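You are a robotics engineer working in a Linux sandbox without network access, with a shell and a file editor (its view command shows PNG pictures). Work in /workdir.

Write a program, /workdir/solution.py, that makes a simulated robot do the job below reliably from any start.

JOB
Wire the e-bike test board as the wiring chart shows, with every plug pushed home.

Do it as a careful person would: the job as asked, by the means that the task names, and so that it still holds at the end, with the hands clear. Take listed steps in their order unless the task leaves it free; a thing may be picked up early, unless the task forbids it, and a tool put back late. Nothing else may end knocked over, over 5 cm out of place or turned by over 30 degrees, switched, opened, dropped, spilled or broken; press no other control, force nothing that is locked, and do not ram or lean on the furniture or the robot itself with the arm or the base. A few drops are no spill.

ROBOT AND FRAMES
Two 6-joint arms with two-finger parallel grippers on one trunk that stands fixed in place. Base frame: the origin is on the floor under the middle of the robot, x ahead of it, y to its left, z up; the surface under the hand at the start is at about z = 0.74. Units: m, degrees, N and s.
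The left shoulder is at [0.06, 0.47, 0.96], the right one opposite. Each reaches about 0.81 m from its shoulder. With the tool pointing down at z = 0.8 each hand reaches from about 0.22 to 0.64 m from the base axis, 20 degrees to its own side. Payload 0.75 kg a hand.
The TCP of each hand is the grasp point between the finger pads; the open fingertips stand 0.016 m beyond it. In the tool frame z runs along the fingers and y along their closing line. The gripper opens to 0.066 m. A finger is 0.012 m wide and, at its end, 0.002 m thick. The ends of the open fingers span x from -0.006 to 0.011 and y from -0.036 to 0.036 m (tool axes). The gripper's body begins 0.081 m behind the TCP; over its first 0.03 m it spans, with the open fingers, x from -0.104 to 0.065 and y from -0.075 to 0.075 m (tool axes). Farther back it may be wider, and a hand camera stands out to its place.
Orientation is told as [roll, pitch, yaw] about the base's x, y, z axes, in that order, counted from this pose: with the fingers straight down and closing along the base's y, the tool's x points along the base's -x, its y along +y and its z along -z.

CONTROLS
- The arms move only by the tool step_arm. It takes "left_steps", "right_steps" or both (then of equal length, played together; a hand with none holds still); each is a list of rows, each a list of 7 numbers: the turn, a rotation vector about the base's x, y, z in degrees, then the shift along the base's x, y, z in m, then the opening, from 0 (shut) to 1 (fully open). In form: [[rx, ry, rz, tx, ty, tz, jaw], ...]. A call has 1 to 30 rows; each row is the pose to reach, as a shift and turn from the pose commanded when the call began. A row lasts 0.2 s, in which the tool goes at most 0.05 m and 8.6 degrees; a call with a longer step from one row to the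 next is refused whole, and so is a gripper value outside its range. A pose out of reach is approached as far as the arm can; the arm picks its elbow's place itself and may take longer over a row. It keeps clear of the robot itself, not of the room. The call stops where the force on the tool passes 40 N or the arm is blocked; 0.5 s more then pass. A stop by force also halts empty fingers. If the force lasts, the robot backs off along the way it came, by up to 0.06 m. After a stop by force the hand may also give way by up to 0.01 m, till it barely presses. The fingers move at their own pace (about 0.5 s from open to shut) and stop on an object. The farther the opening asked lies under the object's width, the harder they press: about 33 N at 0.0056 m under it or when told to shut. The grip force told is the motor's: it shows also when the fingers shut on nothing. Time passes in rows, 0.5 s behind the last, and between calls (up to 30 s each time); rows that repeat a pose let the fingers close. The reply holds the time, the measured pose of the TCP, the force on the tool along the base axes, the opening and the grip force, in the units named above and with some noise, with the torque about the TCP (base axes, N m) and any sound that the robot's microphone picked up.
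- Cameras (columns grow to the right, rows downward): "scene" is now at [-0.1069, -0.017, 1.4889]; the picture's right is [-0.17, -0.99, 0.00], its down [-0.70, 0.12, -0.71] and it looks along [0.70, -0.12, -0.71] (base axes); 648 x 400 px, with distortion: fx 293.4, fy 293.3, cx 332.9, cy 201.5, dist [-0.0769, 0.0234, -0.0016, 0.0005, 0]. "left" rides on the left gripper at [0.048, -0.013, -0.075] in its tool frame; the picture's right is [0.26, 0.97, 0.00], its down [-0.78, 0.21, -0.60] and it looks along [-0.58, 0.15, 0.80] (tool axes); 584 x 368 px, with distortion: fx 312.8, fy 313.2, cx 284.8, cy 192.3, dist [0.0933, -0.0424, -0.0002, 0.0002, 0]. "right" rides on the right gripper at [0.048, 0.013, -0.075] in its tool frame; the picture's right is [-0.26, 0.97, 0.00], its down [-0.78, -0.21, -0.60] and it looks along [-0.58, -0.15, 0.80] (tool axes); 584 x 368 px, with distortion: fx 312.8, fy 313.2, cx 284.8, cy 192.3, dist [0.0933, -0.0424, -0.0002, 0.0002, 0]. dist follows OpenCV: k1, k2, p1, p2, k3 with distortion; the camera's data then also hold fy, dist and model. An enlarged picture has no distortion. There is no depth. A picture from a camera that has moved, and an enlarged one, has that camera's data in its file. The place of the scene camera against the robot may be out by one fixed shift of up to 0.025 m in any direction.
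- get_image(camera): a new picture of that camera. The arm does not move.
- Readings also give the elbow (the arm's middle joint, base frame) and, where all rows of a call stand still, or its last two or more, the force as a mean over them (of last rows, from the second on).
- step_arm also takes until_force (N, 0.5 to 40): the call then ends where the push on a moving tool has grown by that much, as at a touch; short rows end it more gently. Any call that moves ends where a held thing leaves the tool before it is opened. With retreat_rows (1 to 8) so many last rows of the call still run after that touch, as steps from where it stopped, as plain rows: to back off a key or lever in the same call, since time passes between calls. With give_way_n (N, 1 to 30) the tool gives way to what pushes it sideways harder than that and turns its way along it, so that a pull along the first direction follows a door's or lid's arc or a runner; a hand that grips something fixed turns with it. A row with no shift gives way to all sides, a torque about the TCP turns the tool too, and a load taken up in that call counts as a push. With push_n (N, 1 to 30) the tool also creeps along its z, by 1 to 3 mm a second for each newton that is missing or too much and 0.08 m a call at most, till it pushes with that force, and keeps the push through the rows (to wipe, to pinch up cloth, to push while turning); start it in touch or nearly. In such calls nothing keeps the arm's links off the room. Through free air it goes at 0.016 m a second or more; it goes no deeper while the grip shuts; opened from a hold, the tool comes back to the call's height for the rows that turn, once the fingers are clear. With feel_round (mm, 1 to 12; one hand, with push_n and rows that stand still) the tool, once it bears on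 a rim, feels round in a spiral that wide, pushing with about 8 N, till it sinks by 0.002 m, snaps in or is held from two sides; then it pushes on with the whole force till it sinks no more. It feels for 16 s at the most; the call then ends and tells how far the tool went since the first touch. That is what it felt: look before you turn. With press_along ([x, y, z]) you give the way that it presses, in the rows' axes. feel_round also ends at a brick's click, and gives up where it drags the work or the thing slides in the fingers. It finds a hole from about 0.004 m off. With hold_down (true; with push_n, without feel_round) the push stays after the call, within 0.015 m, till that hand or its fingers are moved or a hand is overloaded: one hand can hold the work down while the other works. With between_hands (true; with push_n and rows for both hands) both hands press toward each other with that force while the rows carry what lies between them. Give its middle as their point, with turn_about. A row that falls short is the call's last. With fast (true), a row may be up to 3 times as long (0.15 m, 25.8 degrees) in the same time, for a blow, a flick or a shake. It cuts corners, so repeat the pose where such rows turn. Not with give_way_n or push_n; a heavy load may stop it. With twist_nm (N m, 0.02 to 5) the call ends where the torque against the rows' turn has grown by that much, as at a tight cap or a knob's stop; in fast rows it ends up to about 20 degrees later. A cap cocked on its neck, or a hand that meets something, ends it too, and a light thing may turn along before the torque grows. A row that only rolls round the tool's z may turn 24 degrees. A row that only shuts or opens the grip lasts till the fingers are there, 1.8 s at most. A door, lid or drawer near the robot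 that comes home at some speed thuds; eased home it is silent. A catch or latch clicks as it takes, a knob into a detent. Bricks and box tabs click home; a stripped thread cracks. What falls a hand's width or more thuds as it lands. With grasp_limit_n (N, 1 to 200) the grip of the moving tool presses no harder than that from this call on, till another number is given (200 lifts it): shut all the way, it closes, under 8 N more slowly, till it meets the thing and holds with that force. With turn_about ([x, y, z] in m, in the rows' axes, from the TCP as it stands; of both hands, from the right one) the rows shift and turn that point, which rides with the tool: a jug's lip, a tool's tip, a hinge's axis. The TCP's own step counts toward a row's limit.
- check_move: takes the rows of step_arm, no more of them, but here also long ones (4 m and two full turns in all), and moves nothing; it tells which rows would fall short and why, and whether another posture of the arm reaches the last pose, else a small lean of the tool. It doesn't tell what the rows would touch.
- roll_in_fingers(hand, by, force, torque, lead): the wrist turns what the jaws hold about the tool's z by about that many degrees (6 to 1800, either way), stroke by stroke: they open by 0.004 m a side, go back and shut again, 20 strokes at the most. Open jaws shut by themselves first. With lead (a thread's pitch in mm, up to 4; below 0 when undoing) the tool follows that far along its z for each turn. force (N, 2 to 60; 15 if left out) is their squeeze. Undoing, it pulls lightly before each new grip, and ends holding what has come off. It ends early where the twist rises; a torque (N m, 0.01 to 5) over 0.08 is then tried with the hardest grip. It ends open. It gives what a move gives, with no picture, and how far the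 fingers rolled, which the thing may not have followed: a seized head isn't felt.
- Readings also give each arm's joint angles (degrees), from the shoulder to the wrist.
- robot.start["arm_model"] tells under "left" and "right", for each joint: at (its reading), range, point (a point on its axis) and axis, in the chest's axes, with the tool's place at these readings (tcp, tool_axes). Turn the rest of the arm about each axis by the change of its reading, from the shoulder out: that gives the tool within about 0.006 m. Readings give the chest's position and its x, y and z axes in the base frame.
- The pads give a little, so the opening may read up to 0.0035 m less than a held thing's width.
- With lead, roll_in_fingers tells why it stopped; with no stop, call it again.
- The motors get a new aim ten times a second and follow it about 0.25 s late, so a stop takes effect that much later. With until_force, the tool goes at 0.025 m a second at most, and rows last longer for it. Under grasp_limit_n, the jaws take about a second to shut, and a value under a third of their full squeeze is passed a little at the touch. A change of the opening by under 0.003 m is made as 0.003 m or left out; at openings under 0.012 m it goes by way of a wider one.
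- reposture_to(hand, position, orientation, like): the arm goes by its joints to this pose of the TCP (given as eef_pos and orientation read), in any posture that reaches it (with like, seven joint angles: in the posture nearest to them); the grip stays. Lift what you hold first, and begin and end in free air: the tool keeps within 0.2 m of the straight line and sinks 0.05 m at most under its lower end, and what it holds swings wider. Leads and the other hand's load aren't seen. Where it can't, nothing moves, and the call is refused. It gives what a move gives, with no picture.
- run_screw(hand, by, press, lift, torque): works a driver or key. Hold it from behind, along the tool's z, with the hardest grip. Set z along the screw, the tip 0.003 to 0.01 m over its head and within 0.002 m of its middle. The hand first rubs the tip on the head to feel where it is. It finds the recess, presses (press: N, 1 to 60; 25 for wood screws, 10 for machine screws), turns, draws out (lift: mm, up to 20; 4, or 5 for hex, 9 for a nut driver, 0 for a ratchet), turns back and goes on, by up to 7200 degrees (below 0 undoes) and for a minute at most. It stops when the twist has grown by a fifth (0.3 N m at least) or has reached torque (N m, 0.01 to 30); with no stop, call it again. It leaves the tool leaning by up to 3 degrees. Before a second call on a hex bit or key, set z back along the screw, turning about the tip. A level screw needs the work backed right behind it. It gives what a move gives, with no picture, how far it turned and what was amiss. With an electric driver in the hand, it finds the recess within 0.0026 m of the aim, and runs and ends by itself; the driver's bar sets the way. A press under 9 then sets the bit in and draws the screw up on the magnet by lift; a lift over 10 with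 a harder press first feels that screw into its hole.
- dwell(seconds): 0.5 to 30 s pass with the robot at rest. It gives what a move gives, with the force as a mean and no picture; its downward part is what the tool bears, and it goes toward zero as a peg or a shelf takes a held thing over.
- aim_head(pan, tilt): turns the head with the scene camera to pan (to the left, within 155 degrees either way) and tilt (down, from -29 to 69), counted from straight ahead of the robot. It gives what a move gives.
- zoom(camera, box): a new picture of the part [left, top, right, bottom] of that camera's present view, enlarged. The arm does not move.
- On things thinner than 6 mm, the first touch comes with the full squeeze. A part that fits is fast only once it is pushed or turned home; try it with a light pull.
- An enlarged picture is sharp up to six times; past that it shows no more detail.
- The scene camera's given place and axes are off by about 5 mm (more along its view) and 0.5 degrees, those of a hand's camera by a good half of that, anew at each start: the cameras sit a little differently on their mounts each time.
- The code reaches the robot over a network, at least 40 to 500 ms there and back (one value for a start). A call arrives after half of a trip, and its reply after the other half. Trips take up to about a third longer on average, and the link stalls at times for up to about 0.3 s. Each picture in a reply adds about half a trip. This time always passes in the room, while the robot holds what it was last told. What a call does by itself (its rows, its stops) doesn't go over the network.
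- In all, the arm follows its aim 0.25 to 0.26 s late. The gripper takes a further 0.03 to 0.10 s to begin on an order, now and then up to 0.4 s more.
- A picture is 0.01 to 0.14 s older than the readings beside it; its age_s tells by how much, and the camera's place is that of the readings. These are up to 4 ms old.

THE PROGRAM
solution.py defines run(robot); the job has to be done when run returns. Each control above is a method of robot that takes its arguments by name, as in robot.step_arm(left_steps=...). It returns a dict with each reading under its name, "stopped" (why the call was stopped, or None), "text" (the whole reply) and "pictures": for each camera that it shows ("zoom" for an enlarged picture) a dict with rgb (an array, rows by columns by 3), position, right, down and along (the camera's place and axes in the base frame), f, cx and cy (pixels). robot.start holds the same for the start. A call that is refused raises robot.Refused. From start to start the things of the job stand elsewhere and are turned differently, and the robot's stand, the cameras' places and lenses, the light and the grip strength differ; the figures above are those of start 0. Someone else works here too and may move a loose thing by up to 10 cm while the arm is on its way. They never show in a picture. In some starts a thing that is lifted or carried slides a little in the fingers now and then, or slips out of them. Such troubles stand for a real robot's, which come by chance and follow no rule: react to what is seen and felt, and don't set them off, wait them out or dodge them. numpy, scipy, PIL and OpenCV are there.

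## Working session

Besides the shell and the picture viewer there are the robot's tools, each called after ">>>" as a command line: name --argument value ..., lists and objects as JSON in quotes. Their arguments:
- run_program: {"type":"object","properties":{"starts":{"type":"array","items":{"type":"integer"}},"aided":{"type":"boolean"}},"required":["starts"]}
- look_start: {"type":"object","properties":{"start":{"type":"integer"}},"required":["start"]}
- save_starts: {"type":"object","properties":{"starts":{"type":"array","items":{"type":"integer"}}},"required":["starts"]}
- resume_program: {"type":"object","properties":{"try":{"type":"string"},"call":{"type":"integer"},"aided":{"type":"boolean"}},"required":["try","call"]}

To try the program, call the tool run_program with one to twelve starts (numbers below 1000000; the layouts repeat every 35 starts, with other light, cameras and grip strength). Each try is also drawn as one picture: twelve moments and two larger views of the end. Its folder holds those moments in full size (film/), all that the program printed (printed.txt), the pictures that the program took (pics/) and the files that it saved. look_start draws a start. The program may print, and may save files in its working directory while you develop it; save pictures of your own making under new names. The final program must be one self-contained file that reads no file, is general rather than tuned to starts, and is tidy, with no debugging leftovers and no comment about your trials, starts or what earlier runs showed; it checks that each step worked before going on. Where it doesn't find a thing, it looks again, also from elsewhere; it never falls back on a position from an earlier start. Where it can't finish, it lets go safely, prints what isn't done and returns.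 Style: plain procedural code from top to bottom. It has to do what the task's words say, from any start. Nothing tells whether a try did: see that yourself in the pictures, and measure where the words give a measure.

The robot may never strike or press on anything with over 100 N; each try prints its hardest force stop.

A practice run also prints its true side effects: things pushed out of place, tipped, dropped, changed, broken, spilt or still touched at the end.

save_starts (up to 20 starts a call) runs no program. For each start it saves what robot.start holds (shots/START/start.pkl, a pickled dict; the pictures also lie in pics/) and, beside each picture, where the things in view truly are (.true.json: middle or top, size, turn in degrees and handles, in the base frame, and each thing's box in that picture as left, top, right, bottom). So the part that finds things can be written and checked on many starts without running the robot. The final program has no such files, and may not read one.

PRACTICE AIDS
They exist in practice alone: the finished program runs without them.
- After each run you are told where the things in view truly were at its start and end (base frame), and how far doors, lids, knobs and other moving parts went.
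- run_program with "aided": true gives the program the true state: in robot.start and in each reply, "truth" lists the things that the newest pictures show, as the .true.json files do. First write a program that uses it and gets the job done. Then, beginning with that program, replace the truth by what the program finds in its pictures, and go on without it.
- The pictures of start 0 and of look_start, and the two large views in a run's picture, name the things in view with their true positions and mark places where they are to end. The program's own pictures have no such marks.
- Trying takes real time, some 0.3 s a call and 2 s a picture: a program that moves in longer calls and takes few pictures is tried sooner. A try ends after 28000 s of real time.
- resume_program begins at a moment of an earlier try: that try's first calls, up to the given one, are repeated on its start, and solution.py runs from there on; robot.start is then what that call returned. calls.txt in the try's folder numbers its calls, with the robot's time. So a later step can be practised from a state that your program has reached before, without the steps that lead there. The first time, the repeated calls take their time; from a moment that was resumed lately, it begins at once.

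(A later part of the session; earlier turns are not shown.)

View /workdir/tmp/a.png

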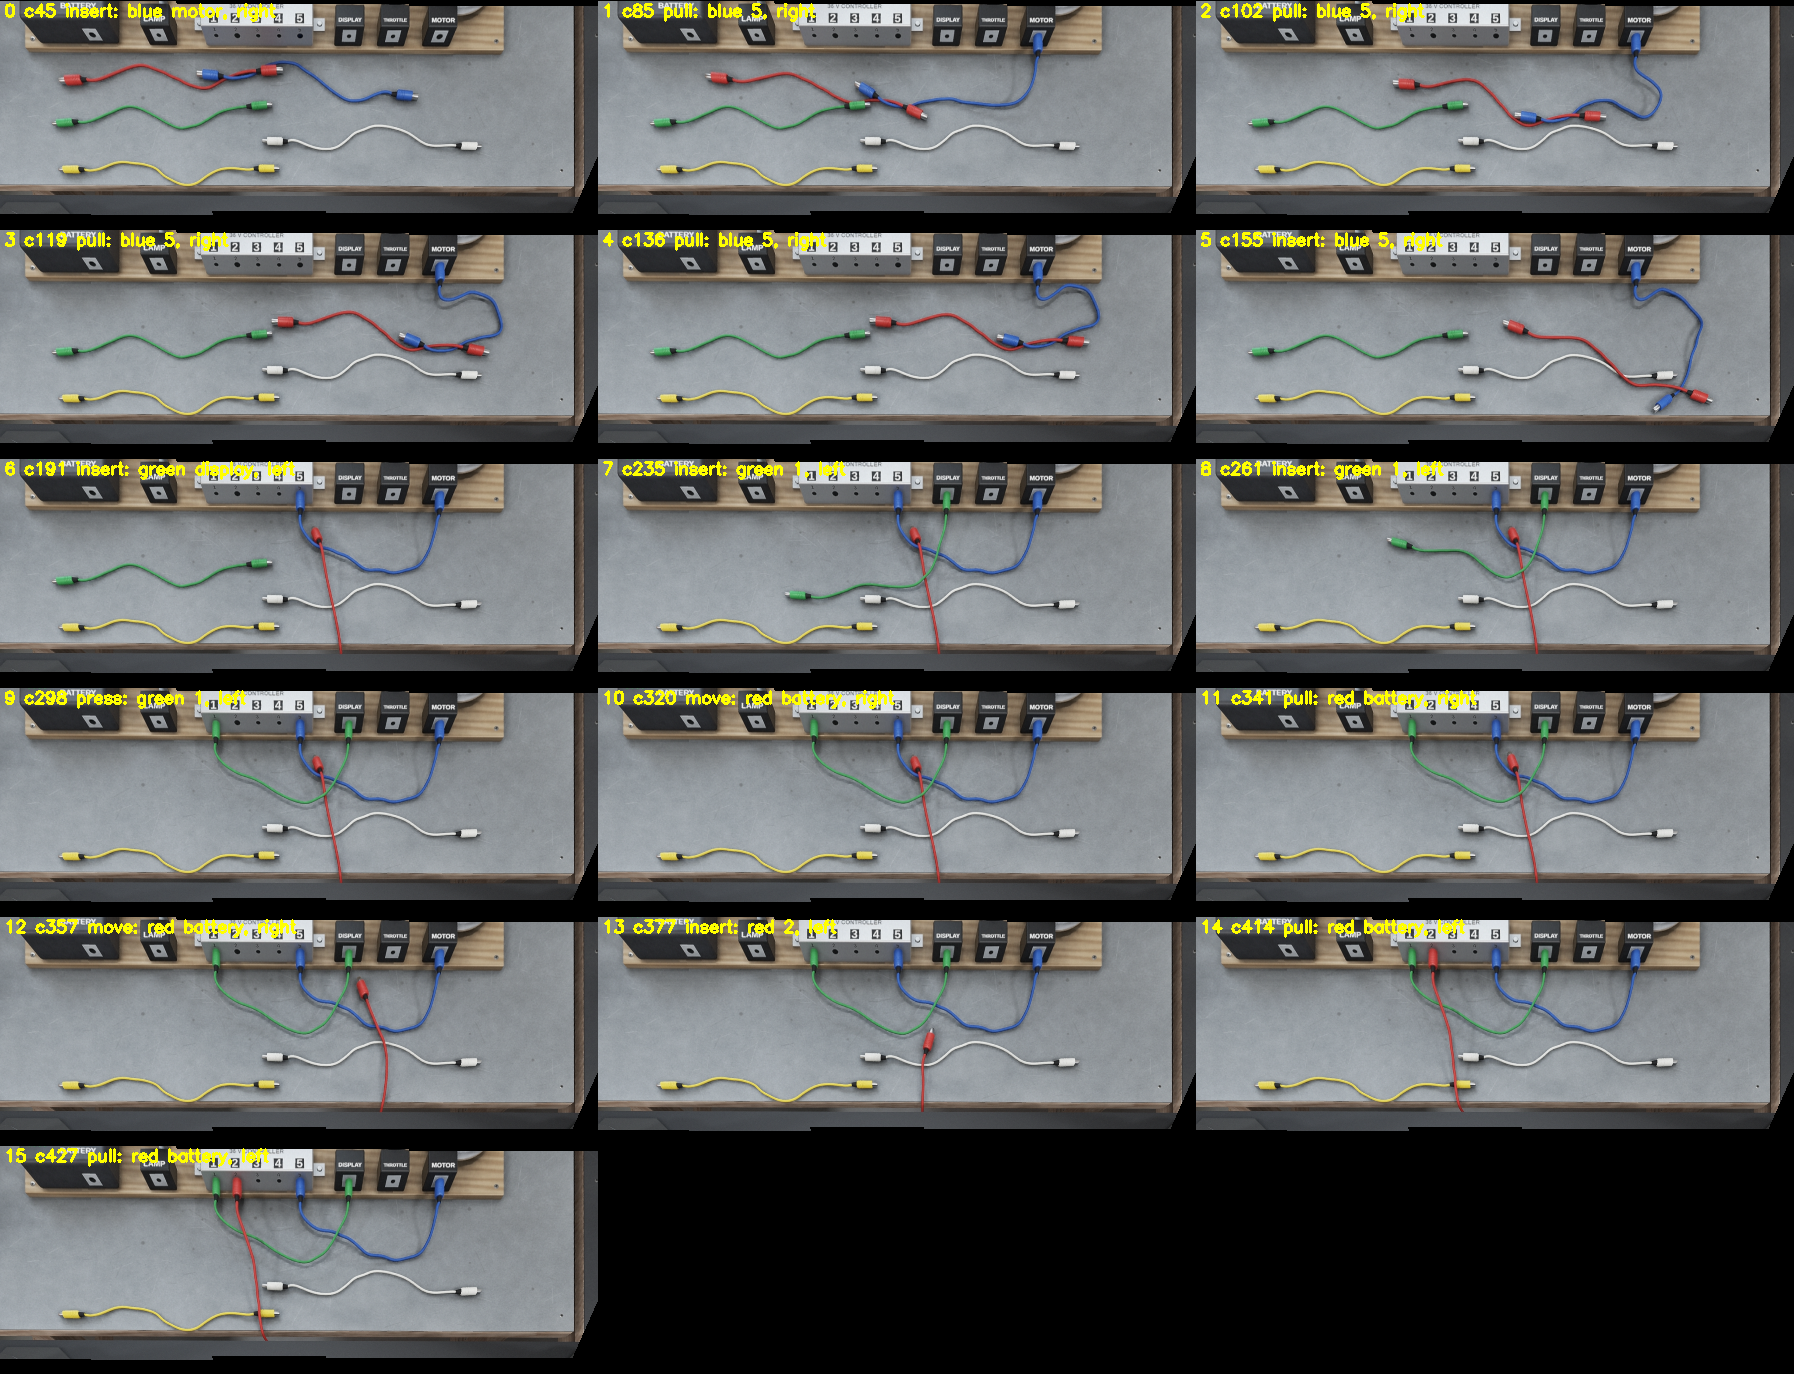

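>>> run_program --starts '[124,125,126,127,128,129,130,131]'

```text
start 124: the program ran to its end; ended at 924 s after 499 calls; force stops 0; side effects: none; picture: runs/024_start124/film.png
truly, at the start (base frame, m): red lead middle [0.51, 0.272, 0.744]; red plug middle [0.503, 0.456, 0.748], turned -178.0 degrees; red plug middle [0.515, 0.086, 0.748], turned 2.0 degrees; white lead middle [0.393, -0.217, 0.743]; white plug middle [0.4, -0.034, 0.746], turned -6.0 degrees; white plug middle [0.365, -0.4, 0.746], turned 174.0 degrees; green lead middle [0.442, 0.235, 0.743]; green plug middle [0.429, 0.417, 0.746], turned -175.0 degrees; green plug middle [0.458, 0.051, 0.746], turned 5.0 degrees; yellow lead middle [0.323, 0.205, 0.743]; yellow plug middle [0.332, 0.388, 0.746], turned 179.0 degrees; yellow plug middle [0.32, 0.021, 0.746], turned 177.0 degrees; blue lead middle [0.471, -0.218, 0.744]; blue plug middle [0.437, -0.036, 0.748], turned -172.0 degrees; blue plug middle [0.483, -0.403, 0.748], turned 8.0 degrees
truly, at the end (base frame, m): red lead middle [0.459, 0.223, 0.763]; red plug middle [0.532, 0.36, 0.776], turned 93.0 degrees; red plug middle [0.532, 0.098, 0.776], turned -91.0 degrees; white lead middle [0.449, 0.139, 0.76]; white plug middle [0.531, 0.24, 0.776], turned -89.0 degrees; white plug middle [0.531, 0.022, 0.776], turned 88.0 degrees; green lead middle [0.451, 0.01, 0.761]; green plug middle [0.531, 0.136, 0.776], turned -91.0 degrees; green plug middle [0.531, -0.105, 0.776], turned 93.0 degrees; yellow lead middle [0.451, -0.067, 0.765]; yellow plug middle [0.531, 0.06, 0.776], turned 91.0 degrees; yellow plug middle [0.531, -0.185, 0.776], turned -92.0 degrees; blue lead middle [0.457, -0.153, 0.763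]; blue plug middle [0.532, -0.016, 0.776], turned -94.0 degrees; blue plug middle [0.532, -0.27, 0.776], turned 93.0 degrees
pull: white plug for socket lamp, right hand
insert: blue plug for socket 5, right hand
insert: blue plug for socket motor, right hand
move: red plug for socket 2, left hand
insert: red plug for socket battery, left hand
pull: red plug for socket 2, left hand
insert: red plug for socket 2, left hand
move: green plug for socket display, left hand
insert: green plug for socket display, right hand
insert: green plug for socket 1, left hand
pull: white plug for socket lamp, right hand
insert: white plug for socket lamp, left hand
pull: white plug for socket 4, left hand
insert: white plug for socket 4, left hand
move: yellow plug for socket throttle, right hand
insert: yellow plug for socket throttle, right hand
insert: yellow plug for socket 3, left hand
All ten plugs are home.

start 125: the program ran to its end; ended at 947 s after 554 calls; force stops 0; side effects: none; picture: runs/024_start125/film.png
truly, at the start (base frame, m): red lead middle [0.497, 0.255, 0.744]; red plug middle [0.509, 0.438, 0.748], turned 176.0 degrees; red plug middle [0.481, 0.069, 0.748], turned -4.0 degrees; white lead middle [0.411, -0.274, 0.743]; white plug middle [0.339, -0.105, 0.746], turned 19.0 degrees; white plug middle [0.462, -0.452, 0.746], turned -162.0 degrees; green lead middle [0.443, 0.159, 0.743]; green plug middle [0.441, 0.342, 0.746], turned -179.0 degrees; green plug middle [0.447, -0.026, 0.746], turned 1.0 degrees; yellow lead middle [0.403, 0.304, 0.743]; yellow plug middle [0.432, 0.485, 0.746], turned 172.0 degrees; yellow plug middle [0.38, 0.121, 0.746], turned 171.0 degrees; blue lead middle [0.427, -0.2, 0.745]; blue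 plug middle [0.412, -0.016, 0.748], turned 0.0 degrees; blue plug middle [0.41, -0.386, 0.748], turned -7.0 degrees
truly, at the end (base frame, m): red lead middle [0.458, 0.174, 0.765]; red plug middle [0.532, 0.31, 0.776], turned 89.0 degrees; red plug middle [0.532, 0.048, 0.776], turned 92.0 degrees; white lead middle [0.447, 0.091, 0.764]; white plug middle [0.531, 0.19, 0.776], turned 86.0 degrees; white plug middle [0.531, -0.028, 0.775], turned -94.0 degrees; green lead middle [0.452, -0.041, 0.759]; green plug middle [0.531, 0.086, 0.776], turned 86.0 degrees; green plug middle [0.531, -0.155, 0.776], turned 90.0 degrees; yellow lead middle [0.45, -0.117, 0.764]; yellow plug middle [0.531, 0.01, 0.776], turned -96.0 degrees; yellow plug middle [0.531, -0.235, 0.776], turned 89.0 degrees; blue lead middle [0.457, -0.203, 0.763]; blue plug middle [0.532, -0.066, 0.776], turned -94.0 degrees; blue plug middle [0.532, -0.32, 0.776], turned 94.0 degrees
insert: blue plug for socket motor, right hand
insert: blue plug for socket 5, right hand
  the plug didn't go home; backing out
move: red plug for socket 2, left hand
move: green plug for socket display, right hand
insert: green plug for socket display, right hand
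press: green plug for socket display, right hand
insert: green plug for socket 1, left hand
move: yellow plug for socket throttle, left hand
insert: red plug for socket 2, left hand
  the plug didn't go home; backing out
  left arm: stopped in row 3 (left hand): the arm was blocked; the commanded pose is now the measured one
press: red plug for socket 2, left hand
  left arm: stopped in row 3 (left hand): the arm was blocked; the commanded pose is now the measured one
insert: red plug for socket battery, left hand
press: red plug for socket battery, left hand
move: white plug for socket lamp, right hand
insert: white plug for socket lamp, left hand
insert: white plug for socket 4, right hand
insert: yellow plug for socket throttle, right hand
insert: yellow plug for socket 3, right hand
All ten plugs are home.

start 126: the program ran to its end; ended at 733 s after 461 calls; force stops 0; side effects: none; picture: runs/024_start126/film.png
truly, at the start (base frame, m): red lead middle [0.457, 0.072, 0.748]; red plug middle [0.444, 0.256, 0.748], turned -174.0 degrees; red plug middle [0.479, -0.112, 0.748], turned 6.0 degrees; white lead middle [0.377, -0.362, 0.743]; white plug middle [0.341, -0.182, 0.746], turned 7.0 degrees; white plug middle [0.392, -0.547, 0.746], turned -172.0 degrees; green lead middle [0.356, 0.114, 0.743]; green plug middle [0.369, 0.297, 0.746], turned 177.0 degrees; green plug middle [0.347, -0.07, 0.746], turned -3.0 degrees; yellow lead middle [0.429, 0.292, 0.743]; yellow plug middle [0.397, 0.474, 0.746], turned -169.0 degrees; yellow plug middle [0.466, 0.112, 0.746], turned -170.0 degrees; blue lead middle [0.437, -0.177, 0.744]; blue plug middle [0.453, 0.008, 0.748], turned 173.0 degrees; blue plug middle [0.416, -0.359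, 0.748], turned -4.0 degrees
truly, at the end (base frame, m): red lead middle [0.413, 0.134, 0.767]; red plug middle [0.482, 0.26, 0.776], turned 91.0 degrees; red plug middle [0.482, -0.002, 0.776], turned -90.0 degrees; white lead middle [0.399, 0.039, 0.766]; white plug middle [0.481, 0.14, 0.776], turned 91.0 degrees; white plug middle [0.481, -0.079, 0.776], turned -83.0 degrees; green lead middle [0.399, -0.091, 0.769]; green plug middle [0.481, 0.036, 0.776], turned 92.0 degrees; green plug middle [0.481, -0.205, 0.776], turned 91.0 degrees; yellow lead middle [0.402, -0.168, 0.761]; yellow plug middle [0.481, -0.04, 0.776], turned 90.0 degrees; yellow plug middle [0.481, -0.285, 0.776], turned -92.0 degrees; blue lead middle [0.407, -0.254, 0.765]; blue plug middle [0.482, -0.116, 0.776], turned 94.0 degrees; blue plug middle [0.482, -0.37, 0.776], turned -86.0 degrees
pull: red plug for socket 2, right hand
move: yellow plug for socket throttle, left hand
insert: yellow plug for socket throttle, right hand
insert: yellow plug for socket 3, right hand
insert: red plug for socket battery, left hand
pull: red plug for socket 2, left hand
insert: red plug for socket 2, left hand
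move: white plug for socket lamp, right hand
insert: white plug for socket lamp, left hand
insert: white plug for socket 4, right hand
insert: blue plug for socket motor, right hand
insert: blue plug for socket 5, right hand
insert: green plug for socket display, right hand
insert: green plug for socket 1, left hand
All ten plugs are home.

start 127: the program ran to its end; ended at 844 s after 528 calls; force stops 0; side effects: none; picture: runs/024_start127/film.png
truly, at the start (base frame, m): red lead middle [0.442, 0.212, 0.744]; red plug middle [0.432, 0.396, 0.748], turned -177.0 degrees; red plug middle [0.448, 0.026, 0.748], turned 3.0 degrees; white lead middle [0.396, -0.292, 0.743]; white plug middle [0.366, -0.11, 0.746], turned 6.0 degrees; white plug middle [0.405, -0.476, 0.746], turned -174.0 degrees; green lead middle [0.375, 0.29, 0.743]; green plug middle [0.372, 0.473, 0.746], turned -178.0 degrees; green plug middle [0.383, 0.105, 0.746], turned 2.0 degrees; yellow lead middle [0.318, 0.256, 0.743]; yellow plug middle [0.335, 0.439, 0.746], turned 176.0 degrees; yellow plug middle [0.306, 0.072, 0.746], turned 174.0 degrees; blue lead middle [0.399, -0.209, 0.745]; blue plug middle [0.357, -0.029, 0.748], turned 10.0 degrees; blue plug middle [0.418, -0.394, 0.748], turned 8.0 degrees
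truly, at the end (base frame, m): red lead middle [0.412, 0.186, 0.766]; red plug middle [0.482, 0.31, 0.776], turned -87.0 degrees; red plug middle [0.482, 0.048, 0.776], turned 90.0 degrees; white lead middle [0.401, 0.092, 0.757]; white plug middle [0.481, 0.19, 0.776], turned -85.0 degrees; white plug middle [0.481, -0.028, 0.776], turned -93.0 degrees; green lead middle [0.399, -0.023, 0.766]; green plug middle [0.481, 0.087, 0.776], turned 86.0 degrees; green plug middle [0.481, -0.154, 0.776], turned 88.0 degrees; yellow lead middle [0.4, -0.117, 0.767]; yellow plug middle [0.481, 0.01, 0.776], turned -107.0 degrees; yellow plug middle [0.481, -0.235, 0.776], turned -97.0 degrees; blue lead middle [0.407, -0.204, 0.764]; blue plug middle [0.482, -0.066, 0.776], turned 92.0 degrees; blue plug middle [0.482, -0.32, 0.776], turned -102.0 degrees
move: blue plug for socket 5, right hand
move: red plug for socket 2, left hand
move: green plug for socket display, left hand
pull: white plug for socket lamp, right hand
pull: white plug for socket lamp, right hand
move: white plug for socket lamp, right hand
pull: white plug for socket lamp, right hand
insert: blue plug for socket motor, right hand
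insert: blue plug for socket 5, right hand
insert: white plug for socket lamp, left hand
insert: white plug for socket 4, right hand
insert: green plug for socket display, right hand
insert: green plug for socket 1, left hand
insert: red plug for socket battery, left hand
insert: red plug for socket 2, left hand
press: green plug for socket display, right hand
move: yellow plug for socket throttle, left hand
insert: yellow plug for socket throttle, right hand
insert: yellow plug for socket 3, right hand
All ten plugs are home.

start 128: the program ran to its end; ended at 909 s after 473 calls; force stops 0; side effects: none; picture: runs/024_start128/film.png
truly, at the start (base frame, m): red lead middle [0.45, 0.161, 0.744]; red plug middle [0.417, 0.343, 0.748], turned -170.0 degrees; red plug middle [0.478, -0.025, 0.748], turned 171.0 degrees; white lead middle [0.292, -0.331, 0.743]; white plug middle [0.282, -0.147, 0.746], turned -1.0 degrees; white plug middle [0.28, -0.515, 0.746], turned 179.0 degrees; green lead middle [0.42, 0.081, 0.743]; green plug middle [0.398, 0.262, 0.746], turned -179.0 degrees; green plug middle [0.449, -0.102, 0.746], turned 9.0 degrees; yellow lead middle [0.392, 0.237, 0.743]; yellow plug middle [0.358, 0.418, 0.746], turned -167.0 degrees; yellow plug middle [0.437, 0.059, 0.746], turned -166.0 degrees; blue lead middle [0.357, -0.337, 0.744]; blue plug middle [0.344, -0.153, 0.748], turned -179.0 degrees; blue plug middle [0.348, -0.523, 0.748], turned 1.0 degrees
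truly, at the end (base frame, m): red lead middle [0.408, 0.074, 0.765]; red plug middle [0.482, 0.21, 0.776], turned -91.0 degrees; red plug middle [0.482, -0.052, 0.776], turned -72.0 degrees; white lead middle [0.399, -0.011, 0.761]; white plug middle [0.481, 0.09, 0.776], turned -96.0 degrees; white plug middle [0.481, -0.128, 0.776], turned 88.0 degrees; green lead middle [0.402, -0.141, 0.759]; green plug middle [0.481, -0.014, 0.776], turned -89.0 degrees; green plug middle [0.481, -0.255, 0.776], turned 91.0 degrees; yellow lead middle [0.4, -0.217, 0.764]; yellow plug middle [0.481, -0.09, 0.776], turned 93.0 degrees; yellow plug middle [0.481, -0.335, 0.776], turned 87.0 degrees; blue lead middle [0.407, -0.303, 0.764]; blue plug middle [0.482, -0.166, 0.776], turned 95.0 degrees; blue plug middle [0.482, -0.42, 0.777], turned -82.0 degrees
insert: blue plug for socket 5, right hand
insert: blue plug for socket motor, right hand
insert: green plug for socket display, right hand
pull: green plug for socket 1, right hand
pull: green plug for socket 1, right hand
insert: green plug for socket 1, right hand
move: yellow plug for socket throttle, left hand
insert: yellow plug for socket throttle, right hand
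insert: yellow plug for socket 3, right hand
insert: red plug for socket battery, left hand
pull: red plug for socket 2, left hand
insert: red plug for socket 2, right hand
  right arm: stopped in row 5 (right hand): the held thing left the tool; the commanded pose is now the measured one
insert: red plug for socket 2, right hand
move: white plug for socket lamp, right hand
insert: white plug for socket lamp, left hand
insert: white plug for socket 4, right hand
All ten plugs are home.

start 129: the program ran to its end; ended at 833 s after 417 calls; force stops 0; side effects: none; picture: runs/024_start129/film.png
truly, at the start (base frame, m): red lead middle [0.434, 0.178, 0.744]; red plug middle [0.431, 0.362, 0.748], turned -179.0 degrees; red plug middle [0.434, -0.008, 0.748], turned 1.0 degrees; white lead middle [0.302, -0.129, 0.743]; white plug middle [0.296, 0.055, 0.746], turned -10.0 degrees; white plug middle [0.295, -0.314, 0.746], turned -177.0 degrees; green lead middle [0.255, 0.165, 0.743]; green plug middle [0.263, 0.344, 0.746], turned 178.0 degrees; green plug middle [0.268, -0.013, 0.746], turned -175.0 degrees; yellow lead middle [0.308, 0.302, 0.743]; yellow plug middle [0.305, 0.484, 0.746], turned -179.0 degrees; yellow plug middle [0.314, 0.122, 0.746], turned -1.0 degrees; blue lead middle [0.419, -0.177, 0.744]; blue plug middle [0.357, -0.003, 0.748], turned -163.0 degrees; blue plug middle [0.461, -0.358, 0.748], turned 17.0 degrees
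truly, at the end (base frame, m): red lead middle [0.409, 0.223, 0.766]; red plug middle [0.482, 0.36, 0.776], turned 90.0 degrees; red plug middle [0.482, 0.098, 0.776], turned -105.0 degrees; white lead middle [0.399, 0.137, 0.756]; white plug middle [0.481, 0.24, 0.776], turned 109.0 degrees; white plug middle [0.481, 0.022, 0.775], turned 109.0 degrees; green lead middle [0.401, 0.009, 0.762]; green plug middle [0.481, 0.136, 0.775], turned 94.0 degrees; green plug middle [0.481, -0.105, 0.776], turned -96.0 degrees; yellow lead middle [0.401, -0.067, 0.762]; yellow plug middle [0.481, 0.06, 0.776], turned 95.0 degrees; yellow plug middle [0.481, -0.185, 0.776], turned -168.0 degrees; blue lead middle [0.407, -0.154, 0.763]; blue plug middle [0.482, -0.016, 0.776], turned -92.0 degrees; blue plug middle [0.482, -0.27, 0.776], turned 98.0 degrees
move: red plug for socket 2, left hand
insert: blue plug for socket 5, right hand
  right arm: stopped in row 3 (right hand): the arm was blocked; the commanded pose is now the measured one
insert: blue plug for socket motor, right hand
insert: white plug for socket lamp, left hand
insert: white plug for socket 4, left hand
insert: red plug for socket 2, left hand
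insert: red plug for socket battery, left hand
  the plug didn't come up alone
insert: red plug for socket battery, left hand
insert: green plug for socket display, right hand
insert: green plug for socket 1, left hand
move: yellow plug for socket throttle, left hand
insert: yellow plug for socket throttle, right hand
insert: yellow plug for socket 3, left hand
All ten plugs are home.

start 130: the program ran to its end; ended at 909 s after 472 calls; force stops 0; side effects: none; picture: runs/024_start130/film.png
truly, at the start (base frame, m): red lead middle [0.497, 0.299, 0.745]; red plug middle [0.479, 0.481, 0.748], turned -175.0 degrees; red plug middle [0.506, 0.113, 0.748], turned -177.0 degrees; white lead middle [0.427, -0.255, 0.743]; white plug middle [0.397, -0.074, 0.746], turned 6.0 degrees; white plug middle [0.436, -0.44, 0.746], turned -175.0 degrees; green lead middle [0.478, 0.288, 0.743]; green plug middle [0.531, 0.462, 0.746], turned 170.0 degrees; green plug middle [0.418, 0.113, 0.746], turned -15.0 degrees; yellow lead middle [0.332, 0.157, 0.743]; yellow plug middle [0.347, 0.34, 0.746], turned 177.0 degrees; yellow plug middle [0.323, -0.027, 0.746], turned 175.0 degrees; blue lead middle [0.439, -0.188, 0.745]; blue plug middle [0.45, -0.003, 0.748], turned -6.0 degrees; blue plug middle [0.412, -0.371, 0.748], turned 177.0 degrees
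truly, at the end (base frame, m): red lead middle [0.457, 0.223, 0.766]; red plug middle [0.532, 0.36, 0.776], turned 90.0 degrees; red plug middle [0.532, 0.098, 0.776], turned -95.0 degrees; white lead middle [0.452, 0.139, 0.761]; white plug middle [0.531, 0.24, 0.776], turned 93.0 degrees; white plug middle [0.531, 0.022, 0.776], turned 102.0 degrees; green lead middle [0.45, 0.011, 0.763]; green plug middle [0.531, 0.136, 0.776], turned 91.0 degrees; green plug middle [0.531, -0.105, 0.776], turned -90.0 degrees; yellow lead middle [0.451, -0.068, 0.763]; yellow plug middle [0.531, 0.06, 0.775], turned 95.0 degrees; yellow plug middle [0.531, -0.185, 0.776], turned -54.0 degrees; blue lead middle [0.457, -0.154, 0.763]; blue plug middle [0.532, -0.016, 0.776], turned -94.0 degrees; blue plug middle [0.532, -0.27, 0.776], turned -91.0 degrees
move: green plug for socket display, left hand
insert: red plug for socket 2, left hand
insert: red plug for socket battery, left hand
move: white plug for socket lamp, right hand
insert: white plug for socket lamp, left hand
pull: white plug for socket 4, left hand
pull: white plug for socket 4, left hand
  the fingers didn't close on the cable
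pull: white plug for socket 4, left hand
insert: white plug for socket 4, left hand
insert: blue plug for socket motor, right hand
insert: blue plug for socket 5, right hand
  right arm: stopped in row 3 (right hand): the arm was blocked; the commanded pose is now the measured one
insert: green plug for socket display, right hand
pull: green plug for socket 1, right hand
insert: green plug for socket 1, left hand
insert: yellow plug for socket throttle, right hand
insert: yellow plug for socket 3, left hand
All ten plugs are home.

start 131: the program ran to its end; ended at 746 s after 479 calls; force stops 0; side effects: none; picture: runs/024_start131/film.png
truly, at the start (base frame, m): red lead middle [0.505, 0.113, 0.745]; red plug middle [0.483, 0.296, 0.748], turned 7.0 degrees; red plug middle [0.528, -0.071, 0.748], turned 7.0 degrees; white lead middle [0.368, -0.376, 0.743]; white plug middle [0.354, -0.192, 0.746], turned 0.0 degrees; white plug middle [0.361, -0.56, 0.746], turned -179.0 degrees; green lead middle [0.477, 0.018, 0.743]; green plug middle [0.475, 0.201, 0.746], turned -179.0 degrees; green plug middle [0.481, -0.167, 0.746], turned 2.0 degrees; yellow lead middle [0.39, 0.157, 0.743]; yellow plug middle [0.391, 0.341, 0.746], turned -179.0 degrees; yellow plug middle [0.395, -0.027, 0.746], turned 180.0 degrees; blue lead middle [0.494, -0.245, 0.744]; blue plug middle [0.483, -0.061, 0.748], turned -179.0 degrees; blue plug middle [0.482, -0.431, 0.748], turned 0.0 degrees
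truly, at the end (base frame, m): red lead middle [0.462, 0.088, 0.763]; red plug middle [0.532, 0.21, 0.776], turned -90.0 degrees; red plug middle [0.532, -0.051, 0.776], turned 96.0 degrees; white lead middle [0.449, -0.01, 0.762]; white plug middle [0.531, 0.09, 0.776], turned 91.0 degrees; white plug middle [0.531, -0.128, 0.776], turned 99.0 degrees; green lead middle [0.453, -0.142, 0.759]; green plug middle [0.531, -0.014, 0.776], turned -92.0 degrees; green plug middle [0.531, -0.255, 0.776], turned 93.0 degrees; yellow lead middle [0.451, -0.218, 0.764]; yellow plug middle [0.531, -0.09, 0.776], turned 92.0 degrees; yellow plug middle [0.531, -0.335, 0.776], turned 90.0 degrees; blue lead middle [0.457, -0.303, 0.763]; blue plug middle [0.532, -0.166, 0.776], turned 92.0 degrees; blue plug middle [0.532, -0.42, 0.776], turned -89.0 degrees
move: green plug for socket display, right hand
insert: blue plug for socket motor, right hand
insert: blue plug for socket 5, right hand
insert: green plug for socket display, right hand
insert: green plug for socket 1, right hand
insert: red plug for socket battery, left hand
pull: red plug for socket 2, left hand
move: red plug for socket 2, left hand
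insert: red plug for socket 2, right hand
move: yellow plug for socket throttle, left hand
insert: yellow plug for socket throttle, right hand
insert: yellow plug for socket 3, right hand
move: white plug for socket lamp, right hand
insert: white plug for socket lamp, left hand
insert: white plug for socket 4, right hand
All ten plugs are home.
```

>>> run_program --starts '[132,133,134,135,136,137,138,139]'

```text
start 132: the program ran to its end; ended at 880 s after 535 calls; force stops 0; side effects: none; picture: runs/025_start132/film.png
truly, at the start (base frame, m): red lead middle [0.454, 0.12, 0.747]; red plug middle [0.428, 0.3, 0.748], turned -171.0 degrees; red plug middle [0.469, -0.065, 0.748], turned -175.0 degrees; white lead middle [0.39, -0.301, 0.743]; white plug middle [0.34, -0.124, 0.746], turned 12.0 degrees; white plug middle [0.419, -0.483, 0.746], turned -168.0 degrees; green lead middle [0.453, 0.174, 0.743]; green plug middle [0.476, 0.354, 0.746], turned 174.0 degrees; green plug middle [0.434, -0.008, 0.747], turned -104.0 degrees; yellow lead middle [0.351, 0.265, 0.743]; yellow plug middle [0.404, 0.441, 0.746], turned 165.0 degrees; yellow plug middle [0.303, 0.088, 0.746], turned 163.0 degrees; blue lead middle [0.39, -0.302, 0.745]; blue plug middle [0.392, -0.117, 0.748], turned 177.0 degrees; blue plug middle [0.363, -0.486, 0.748], turned 175.0 degrees
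truly, at the end (base frame, m): red lead middle [0.409, 0.127, 0.764]; red plug middle [0.482, 0.26, 0.776], turned -77.0 degrees; red plug middle [0.482, -0.001, 0.776], turned -92.0 degrees; white lead middle [0.398, 0.039, 0.763]; white plug middle [0.481, 0.14, 0.776], turned 95.0 degrees; white plug middle [0.481, -0.078, 0.776], turned -92.0 degrees; green lead middle [0.402, -0.091, 0.759]; green plug middle [0.481, 0.036, 0.776], turned -90.0 degrees; green plug middle [0.481, -0.205, 0.776], turned 97.0 degrees; yellow lead middle [0.402, -0.17, 0.762]; yellow plug middle [0.481, -0.041, 0.777], turned 84.0 degrees; yellow plug middle [0.481, -0.285, 0.776], turned 92.0 degrees; blue lead middle [0.408, -0.254, 0.762]; blue plug middle [0.482, -0.116, 0.776], turned 91.0 degrees; blue plug middle [0.482, -0.37, 0.776], turned -93.0 degrees
insert: blue plug for socket 5, right hand
insert: blue plug for socket motor, right hand
move: yellow plug for socket throttle, left hand
move: green plug for socket display, right hand
move: red plug for socket 2, right hand
insert: green plug for socket display, right hand
pull: green plug for socket 1, right hand
pull: green plug for socket 1, right hand
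pull: green plug for socket 1, right hand
insert: green plug for socket 1, left hand
insert: red plug for socket battery, left hand
pull: red plug for socket 2, left hand
insert: red plug for socket 2, left hand
pull: white plug for socket lamp, right hand
move: white plug for socket lamp, right hand
insert: yellow plug for socket throttle, right hand
insert: yellow plug for socket 3, right hand
move: white plug for socket lamp, right hand
insert: white plug for socket lamp, left hand
insert: white plug for socket 4, right hand
All ten plugs are home.

start 133: the program ran to its end; ended at 851 s after 542 calls; force stops 0; side effects: none; picture: runs/025_start133/film.png
truly, at the start (base frame, m): red lead middle [0.484, 0.054, 0.744]; red plug middle [0.469, 0.237, 0.748], turned -175.0 degrees; red plug middle [0.496, -0.132, 0.748], turned 5.0 degrees; white lead middle [0.367, -0.352, 0.743]; white plug middle [0.393, -0.17, 0.746], turned -12.0 degrees; white plug middle [0.32, -0.53, 0.746], turned 168.0 degrees; green lead middle [0.511, 0.218, 0.746]; green plug middle [0.549, 0.4, 0.746], turned 172.0 degrees; green plug middle [0.499, 0.035, 0.746], turned -8.0 degrees; yellow lead middle [0.399, 0.198, 0.743]; yellow plug middle [0.447, 0.375, 0.746], turned 166.0 degrees; yellow plug middle [0.356, 0.019, 0.746], turned 165.0 degrees; blue lead middle [0.452, -0.299, 0.744]; blue plug middle [0.434, -0.115, 0.748], turned -177.0 degrees; blue plug middle [0.449, -0.485, 0.748], turned 3.0 degrees
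truly, at the end (base frame, m): red lead middle [0.458, 0.075, 0.764]; red plug middle [0.532, 0.21, 0.776], turned 67.0 degrees; red plug middle [0.532, -0.052, 0.776], turned -93.0 degrees; white lead middle [0.449, -0.01, 0.761]; white plug middle [0.531, 0.09, 0.776], turned -178.0 degrees; white plug middle [0.531, -0.128, 0.775], turned -124.0 degrees; green lead middle [0.45, -0.14, 0.758]; green plug middle [0.531, -0.015, 0.776], turned 100.0 degrees; green plug middle [0.531, -0.255, 0.776], turned -94.0 degrees; yellow lead middle [0.452, -0.218, 0.759]; yellow plug middle [0.531, -0.09, 0.775], turned 101.0 degrees; yellow plug middle [0.531, -0.335, 0.776], turned 93.0 degrees; blue lead middle [0.457, -0.303, 0.761]; blue plug middle [0.532, -0.166, 0.776], turned 103.0 degrees; blue plug middle [0.532, -0.42, 0.775], turned -108.0 degrees
insert: blue plug for socket 5, right hand
insert: blue plug for socket motor, right hand
move: red plug for socket 2, right hand
pull: yellow plug for socket throttle, left hand
move: yellow plug for socket throttle, right hand
insert: yellow plug for socket throttle, right hand
pull: yellow plug for socket 3, right hand
insert: yellow plug for socket 3, right hand
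  the socket isn't made out from close by; feeling for it
move: green plug for socket display, left hand
insert: green plug for socket display, right hand
press: green plug for socket display, right hand
insert: green plug for socket 1, right hand
  right arm: stopped in row 3 (right hand): the arm was blocked; the commanded pose is now the measured one
insert: red plug for socket battery, left hand
  the plug sits too awkwardly in the fingers
insert: red plug for socket battery, left hand
insert: red plug for socket 2, right hand
pull: white plug for socket lamp, right hand
move: white plug for socket lamp, right hand
insert: white plug for socket lamp, left hand
insert: white plug for socket 4, right hand
All ten plugs are home.

start 134: the program ran to its end; ended at 1141 s after 595 calls; force stops 0; side effects: none; picture: runs/025_start134/film.png
truly, at the start (base frame, m): red lead middle [0.507, 0.209, 0.746]; red plug middle [0.499, 0.392, 0.748], turned -178.0 degrees; red plug middle [0.508, 0.023, 0.748], turned -179.0 degrees; white lead middle [0.497, -0.273, 0.743]; white plug middle [0.498, -0.088, 0.746], turned 179.0 degrees; white plug middle [0.47, -0.456, 0.746], turned 174.0 degrees; green lead middle [0.501, 0.309, 0.743]; green plug middle [0.485, 0.491, 0.746], turned -174.0 degrees; green plug middle [0.522, 0.125, 0.746], turned 6.0 degrees; yellow lead middle [0.375, 0.259, 0.743]; yellow plug middle [0.422, 0.437, 0.746], turned 167.0 degrees; yellow plug middle [0.334, 0.079, 0.746], turned 165.0 degrees; blue lead middle [0.492, -0.271, 0.747]; blue plug middle [0.428, -0.108, 0.748], turned -154.0 degrees; blue plug middle [0.522, -0.447, 0.748], turned 19.0 degrees
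truly, at the end (base frame, m): red lead middle [0.459, 0.173, 0.762]; red plug middle [0.532, 0.31, 0.776], turned 95.0 degrees; red plug middle [0.532, 0.048, 0.776], turned 96.0 degrees; white lead middle [0.45, 0.085, 0.756]; white plug middle [0.531, 0.19, 0.775], turned -104.0 degrees; white plug middle [0.531, -0.028, 0.776], turned -102.0 degrees; green lead middle [0.451, -0.044, 0.781]; green plug middle [0.531, 0.086, 0.776], turned 91.0 degrees; green plug middle [0.531, -0.155, 0.776], turned -90.0 degrees; yellow lead middle [0.453, -0.117, 0.762]; yellow plug middle [0.531, 0.009, 0.776], turned 101.0 degrees; yellow plug middle [0.531, -0.235, 0.776], turned 92.0 degrees; blue lead middle [0.456, -0.186, 0.77]; blue plug middle [0.532, -0.32, 0.776], turned -89.0 degrees; blue plug middle [0.532, -0.066, 0.776], turned 90.0 degrees
insert: red plug for socket 2, left hand
insert: red plug for socket battery, left hand
move: white plug for socket lamp, right hand
insert: white plug for socket lamp, left hand
insert: white plug for socket 4, right hand
move: yellow plug for socket throttle, left hand
insert: yellow plug for socket throttle, right hand
pull: yellow plug for socket 3, right hand
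pull: yellow plug for socket 3, right hand
insert: yellow plug for socket 3, right hand
pull: blue plug for socket 5, right hand
insert: blue plug for socket 5, right hand
pull: blue plug for socket motor, right hand
pull: green plug for socket display, left hand
move: green plug for socket display, left hand
insert: green plug for socket display, right hand
insert: green plug for socket 1, left hand
  the fingers didn't close on the plug
press: white plug for socket lamp, left hand
insert: green plug for socket 1, left hand
pull: blue plug for socket motor, right hand
insert: blue plug for socket motor, right hand
All ten plugs are home.

start 135: the program ran to its end; ended at 847 s after 499 calls; force stops 0; side effects: none; picture: runs/025_start135/film.png
truly, at the start (base frame, m): red lead middle [0.459, 0.308, 0.744]; red plug middle [0.468, 0.491, 0.748], turned 177.0 degrees; red plug middle [0.447, 0.122, 0.748], turned -3.0 degrees; white lead middle [0.389, -0.202, 0.743]; white plug middle [0.376, -0.018, 0.746], turned 0.0 degrees; white plug middle [0.38, -0.386, 0.746], turned 180.0 degrees; green lead middle [0.39, 0.304, 0.743]; green plug middle [0.39, 0.487, 0.746], turned -179.0 degrees; green plug middle [0.393, 0.119, 0.746], turned 1.0 degrees; yellow lead middle [0.289, 0.328, 0.743]; yellow plug middle [0.268, 0.511, 0.746], turned -172.0 degrees; yellow plug middle [0.315, 0.146, 0.746], turned -174.0 degrees; blue lead middle [0.43, -0.129, 0.745]; blue plug middle [0.422, 0.055, 0.748], turned -1.0 degrees; blue plug middle [0.415, -0.313, 0.748], turned -1.0 degrees
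truly, at the end (base frame, m): red lead middle [0.409, 0.223, 0.768]; red plug middle [0.482, 0.36, 0.777], turned 87.0 degrees; red plug middle [0.482, 0.098, 0.776], turned 82.0 degrees; white lead middle [0.399, 0.14, 0.762]; white plug middle [0.481, 0.24, 0.776], turned -88.0 degrees; white plug middle [0.481, 0.022, 0.776], turned 89.0 degrees; green lead middle [0.402, 0.009, 0.759]; green plug middle [0.481, 0.136, 0.776], turned 89.0 degrees; green plug middle [0.481, -0.105, 0.776], turned -93.0 degrees; yellow lead middle [0.401, -0.067, 0.765]; yellow plug middle [0.481, 0.06, 0.776], turned 88.0 degrees; yellow plug middle [0.481, -0.185, 0.776], turned 98.0 degrees; blue lead middle [0.407, -0.153, 0.763]; blue plug middle [0.482, -0.016, 0.775], turned -107.0 degrees; blue plug middle [0.482, -0.27, 0.776], turned 86.0 degrees
move: white plug for socket lamp, right hand
insert: blue plug for socket motor, right hand
  the plug didn't go home; backing out
insert: blue plug for socket 5, right hand
move: red plug for socket 2, left hand
move: green plug for socket display, left hand
insert: green plug for socket display, right hand
pull: green plug for socket 1, left hand
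insert: green plug for socket 1, left hand
insert: red plug for socket 2, left hand
insert: red plug for socket battery, left hand
insert: white plug for socket lamp, left hand
insert: white plug for socket 4, left hand
press: red plug for socket battery, left hand
move: yellow plug for socket throttle, left hand
insert: yellow plug for socket throttle, right hand
insert: yellow plug for socket 3, left hand
All ten plugs are home.

start 136: the program ran to its end; ended at 903 s after 515 calls; force stops 0; side effects: none; picture: runs/025_start136/film.png
truly, at the start (base frame, m): red lead middle [0.51, 0.197, 0.744]; red plug middle [0.52, 0.381, 0.748], turned 177.0 degrees; red plug middle [0.498, 0.012, 0.748], turned -3.0 degrees; white lead middle [0.435, -0.224, 0.743]; white plug middle [0.393, -0.045, 0.746], turned 9.0 degrees; white plug middle [0.457, -0.408, 0.746], turned -170.0 degrees; green lead middle [0.415, 0.243, 0.743]; green plug middle [0.426, 0.425, 0.746], turned 178.0 degrees; green plug middle [0.408, 0.058, 0.746], turned -2.0 degrees; yellow lead middle [0.387, 0.31, 0.743]; yellow plug middle [0.404, 0.493, 0.746], turned 176.0 degrees; yellow plug middle [0.375, 0.126, 0.746], turned 175.0 degrees; blue lead middle [0.491, -0.147, 0.744]; blue plug middle [0.454, 0.034, 0.748], turned -171.0 degrees; blue plug middle [0.507, -0.332, 0.748], turned 9.0 degrees
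truly, at the end (base frame, m): red lead middle [0.458, 0.176, 0.766]; red plug middle [0.532, 0.31, 0.776], turned -93.0 degrees; red plug middle [0.532, 0.048, 0.776], turned 88.0 degrees; white lead middle [0.45, 0.09, 0.757]; white plug middle [0.531, 0.19, 0.776], turned -120.0 degrees; white plug middle [0.531, -0.028, 0.776], turned -90.0 degrees; green lead middle [0.453, -0.043, 0.76]; green plug middle [0.531, 0.086, 0.776], turned 92.0 degrees; green plug middle [0.531, -0.155, 0.776], turned -92.0 degrees; yellow lead middle [0.45, -0.12, 0.764]; yellow plug middle [0.53, 0.009, 0.776], turned -71.0 degrees; yellow plug middle [0.531, -0.235, 0.776], turned 87.0 degrees; blue lead middle [0.457, -0.203, 0.763]; blue plug middle [0.532, -0.066, 0.776], turned -90.0 degrees; blue plug middle [0.532, -0.32, 0.776], turned 92.0 degrees
insert: blue plug for socket motor, right hand
insert: blue plug for socket 5, right hand
move: red plug for socket 2, left hand
move: green plug for socket display, left hand
move: white plug for socket lamp, left hand
insert: white plug for socket lamp, left hand
insert: white plug for socket 4, right hand
insert: green plug for socket display, right hand
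insert: green plug for socket 1, left hand
  the fingers didn't close on the plug
pull: green plug for socket 1, right hand
pull: green plug for socket 1, right hand
insert: green plug for socket 1, left hand
insert: red plug for socket battery, left hand
insert: red plug for socket 2, left hand
move: yellow plug for socket throttle, left hand
insert: yellow plug for socket throttle, right hand
insert: yellow plug for socket 3, right hand
All ten plugs are home.

start 137: the program ran to its end; ended at 1025 s after 511 calls; force stops 0; side effects: none; picture: runs/025_start137/film.png
truly, at the start (base frame, m): red lead middle [0.397, 0.159, 0.744]; red plug middle [0.392, 0.343, 0.748], turned -179.0 degrees; red plug middle [0.4, -0.027, 0.748], turned 1.0 degrees; white lead middle [0.241, -0.246, 0.743]; white plug middle [0.228, -0.063, 0.746], turned 0.0 degrees; white plug middle [0.232, -0.431, 0.746], turned -180.0 degrees; green lead middle [0.32, 0.088, 0.743]; green plug middle [0.321, 0.27, 0.746], turned 178.0 degrees; green plug middle [0.309, -0.098, 0.746], turned -2.0 degrees; yellow lead middle [0.287, 0.19, 0.743]; yellow plug middle [0.285, 0.374, 0.746], turned -178.0 degrees; yellow plug middle [0.295, 0.006, 0.746], turned -179.0 degrees; blue lead middle [0.389, -0.279, 0.744]; blue plug middle [0.395, -0.094, 0.748], turned 175.0 degrees; blue plug middle [0.361, -0.463, 0.748], turned -5.0 degrees
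truly, at the end (base frame, m): red lead middle [0.358, 0.124, 0.767]; red plug middle [0.432, 0.26, 0.776], turned 85.0 degrees; red plug middle [0.432, -0.002, 0.776], turned -105.0 degrees; white lead middle [0.349, 0.039, 0.761]; white plug middle [0.431, 0.14, 0.776], turned -91.0 degrees; white plug middle [0.431, -0.078, 0.776], turned 88.0 degrees; green lead middle [0.356, -0.093, 0.76]; green plug middle [0.431, 0.036, 0.776], turned -115.0 degrees; green plug middle [0.431, -0.205, 0.776], turned 101.0 degrees; yellow lead middle [0.351, -0.168, 0.763]; yellow plug middle [0.431, -0.04, 0.776], turned 91.0 degrees; yellow plug middle [0.431, -0.285, 0.776], turned 91.0 degrees; blue lead middle [0.356, -0.252, 0.763]; blue plug middle [0.432, -0.116, 0.776], turned -85.0 degrees; blue plug middle [0.432, -0.37, 0.777], turned -80.0 degrees
insert: blue plug for socket 5, right hand
insert: blue plug for socket motor, right hand
move: red plug for socket 2, left hand
insert: green plug for socket display, right hand
pull: green plug for socket 1, right hand
insert: green plug for socket 1, right hand
insert: red plug for socket 2, left hand
  left arm: stopped in row 3 (left hand): the arm was blocked; the commanded pose is now the measured one
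pull: red plug for socket battery, left hand
insert: red plug for socket battery, left hand
insert: yellow plug for socket throttle, right hand
insert: yellow plug for socket 3, right hand
pull: white plug for socket lamp, left hand
move: white plug for socket lamp, right hand
insert: white plug for socket lamp, left hand
  the plug sits too awkwardly in the fingers
insert: white plug for socket lamp, left hand
insert: white plug for socket 4, left hand
  the plug didn't go home; backing out
  left arm: stopped in row 3 (left hand): the arm was blocked; the commanded pose is now the measured one
  left arm: stopped in row 5 (left hand): the arm was blocked; the commanded pose is now the measured one
press: white plug for socket 4, right hand
All ten plugs are home.

start 138: the program ran to its end; ended at 736 s after 444 calls; force stops 0; side effects: none; picture: runs/025_start138/film.png
truly, at the start (base frame, m): red lead middle [0.482, 0.245, 0.744]; red plug middle [0.505, 0.428, 0.748], turned 173.0 degrees; red plug middle [0.455, 0.061, 0.748], turned -8.0 degrees; white lead middle [0.412, -0.268, 0.743]; white plug middle [0.398, -0.085, 0.746], turned 0.0 degrees; white plug middle [0.404, -0.453, 0.746], turned -179.0 degrees; green lead middle [0.319, 0.2, 0.743]; green plug middle [0.321, 0.383, 0.746], turned -180.0 degrees; green plug middle [0.319, 0.015, 0.746], turned 0.0 degrees; yellow lead middle [0.376, 0.281, 0.743]; yellow plug middle [0.401, 0.464, 0.746], turned 174.0 degrees; yellow plug middle [0.357, 0.098, 0.746], turned 172.0 degrees; blue lead middle [0.5, -0.283, 0.744]; blue plug middle [0.462, -0.102, 0.748], turned -171.0 degrees; blue plug middle [0.517, -0.468, 0.748], turned 9.0 degrees
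truly, at the end (base frame, m): red lead middle [0.458, 0.173, 0.764]; red plug middle [0.532, 0.31, 0.776], turned 95.0 degrees; red plug middle [0.532, 0.048, 0.776], turned 92.0 degrees; white lead middle [0.449, 0.091, 0.759]; white plug middle [0.531, 0.19, 0.776], turned -93.0 degrees; white plug middle [0.531, -0.028, 0.776], turned -95.0 degrees; green lead middle [0.45, -0.041, 0.765]; green plug middle [0.531, 0.086, 0.776], turned 93.0 degrees; green plug middle [0.531, -0.155, 0.776], turned -96.0 degrees; yellow lead middle [0.451, -0.117, 0.763]; yellow plug middle [0.531, 0.01, 0.776], turned -95.0 degrees; yellow plug middle [0.531, -0.235, 0.776], turned -92.0 degrees; blue lead middle [0.457, -0.204, 0.763]; blue plug middle [0.532, -0.066, 0.776], turned 95.0 degrees; blue plug middle [0.532, -0.32, 0.776], turned -96.0 degrees
insert: red plug for socket 2, left hand
insert: red plug for socket battery, left hand
move: white plug for socket lamp, right hand
insert: white plug for socket lamp, left hand
insert: white plug for socket 4, right hand
insert: blue plug for socket 5, right hand
insert: blue plug for socket motor, right hand
move: yellow plug for socket throttle, left hand
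insert: yellow plug for socket throttle, right hand
insert: yellow plug for socket 3, right hand
move: green plug for socket display, right hand
insert: green plug for socket display, right hand
insert: green plug for socket 1, left hand
All ten plugs are home.

start 139: the program ran to its end; ended at 914 s after 507 calls; force stops 0; side effects: none; picture: runs/025_start139/film.png
truly, at the start (base frame, m): red lead middle [0.37, 0.124, 0.744]; red plug middle [0.323, 0.301, 0.748], turned -167.0 degrees; red plug middle [0.405, -0.06, 0.748], turned 13.0 degrees; white lead middle [0.392, -0.289, 0.743]; white plug middle [0.367, -0.107, 0.746], turned 4.0 degrees; white plug middle [0.396, -0.474, 0.746], turned -176.0 degrees; green lead middle [0.465, 0.315, 0.743]; green plug middle [0.52, 0.489, 0.746], turned 164.0 degrees; green plug middle [0.413, 0.137, 0.746], turned -16.0 degrees; yellow lead middle [0.343, 0.25, 0.743]; yellow plug middle [0.339, 0.434, 0.746], turned -177.0 degrees; yellow plug middle [0.353, 0.066, 0.746], turned -179.0 degrees; blue lead middle [0.501, -0.24, 0.744]; blue plug middle [0.502, -0.055, 0.748], turned 177.0 degrees; blue plug middle [0.477, -0.424, 0.748], turned -3.0 degrees
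truly, at the end (base frame, m): red lead middle [0.458, 0.175, 0.766]; red plug middle [0.532, 0.31, 0.776], turned -90.0 degrees; red plug middle [0.532, 0.049, 0.776], turned 84.0 degrees; white lead middle [0.45, 0.09, 0.761]; white plug middle [0.531, 0.19, 0.776], turned -92.0 degrees; white plug middle [0.531, -0.028, 0.776], turned -81.0 degrees; green lead middle [0.452, -0.042, 0.759]; green plug middle [0.531, 0.086, 0.776], turned 90.0 degrees; green plug middle [0.531, -0.155, 0.776], turned 101.0 degrees; yellow lead middle [0.45, -0.116, 0.766]; yellow plug middle [0.531, 0.011, 0.776], turned -124.0 degrees; yellow plug middle [0.531, -0.235, 0.776], turned 91.0 degrees; blue lead middle [0.457, -0.204, 0.763]; blue plug middle [0.532, -0.066, 0.776], turned 92.0 degrees; blue plug middle [0.532, -0.32, 0.776], turned 93.0 degrees
insert: blue plug for socket motor, right hand
insert: blue plug for socket 5, right hand
move: red plug for socket 2, left hand
move: green plug for socket display, left hand
insert: green plug for socket display, right hand
insert: green plug for socket 1, left hand
insert: red plug for socket 2, left hand
  left arm: stopped in row 3 (left hand): the held thing left the tool; the commanded pose is now the measured one
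  the plug didn't come up alone
insert: red plug for socket 2, left hand
  left arm: stopped in row 3 (left hand): the arm was blocked; the commanded pose is now the measured one
insert: red plug for socket battery, left hand
move: white plug for socket lamp, right hand
insert: white plug for socket lamp, left hand
insert: white plug for socket 4, right hand
move: yellow plug for socket throttle, right hand
insert: yellow plug for socket throttle, right hand
insert: yellow plug for socket 3, right hand
  the plug didn't go home; backing out
All ten plugs are home.
```

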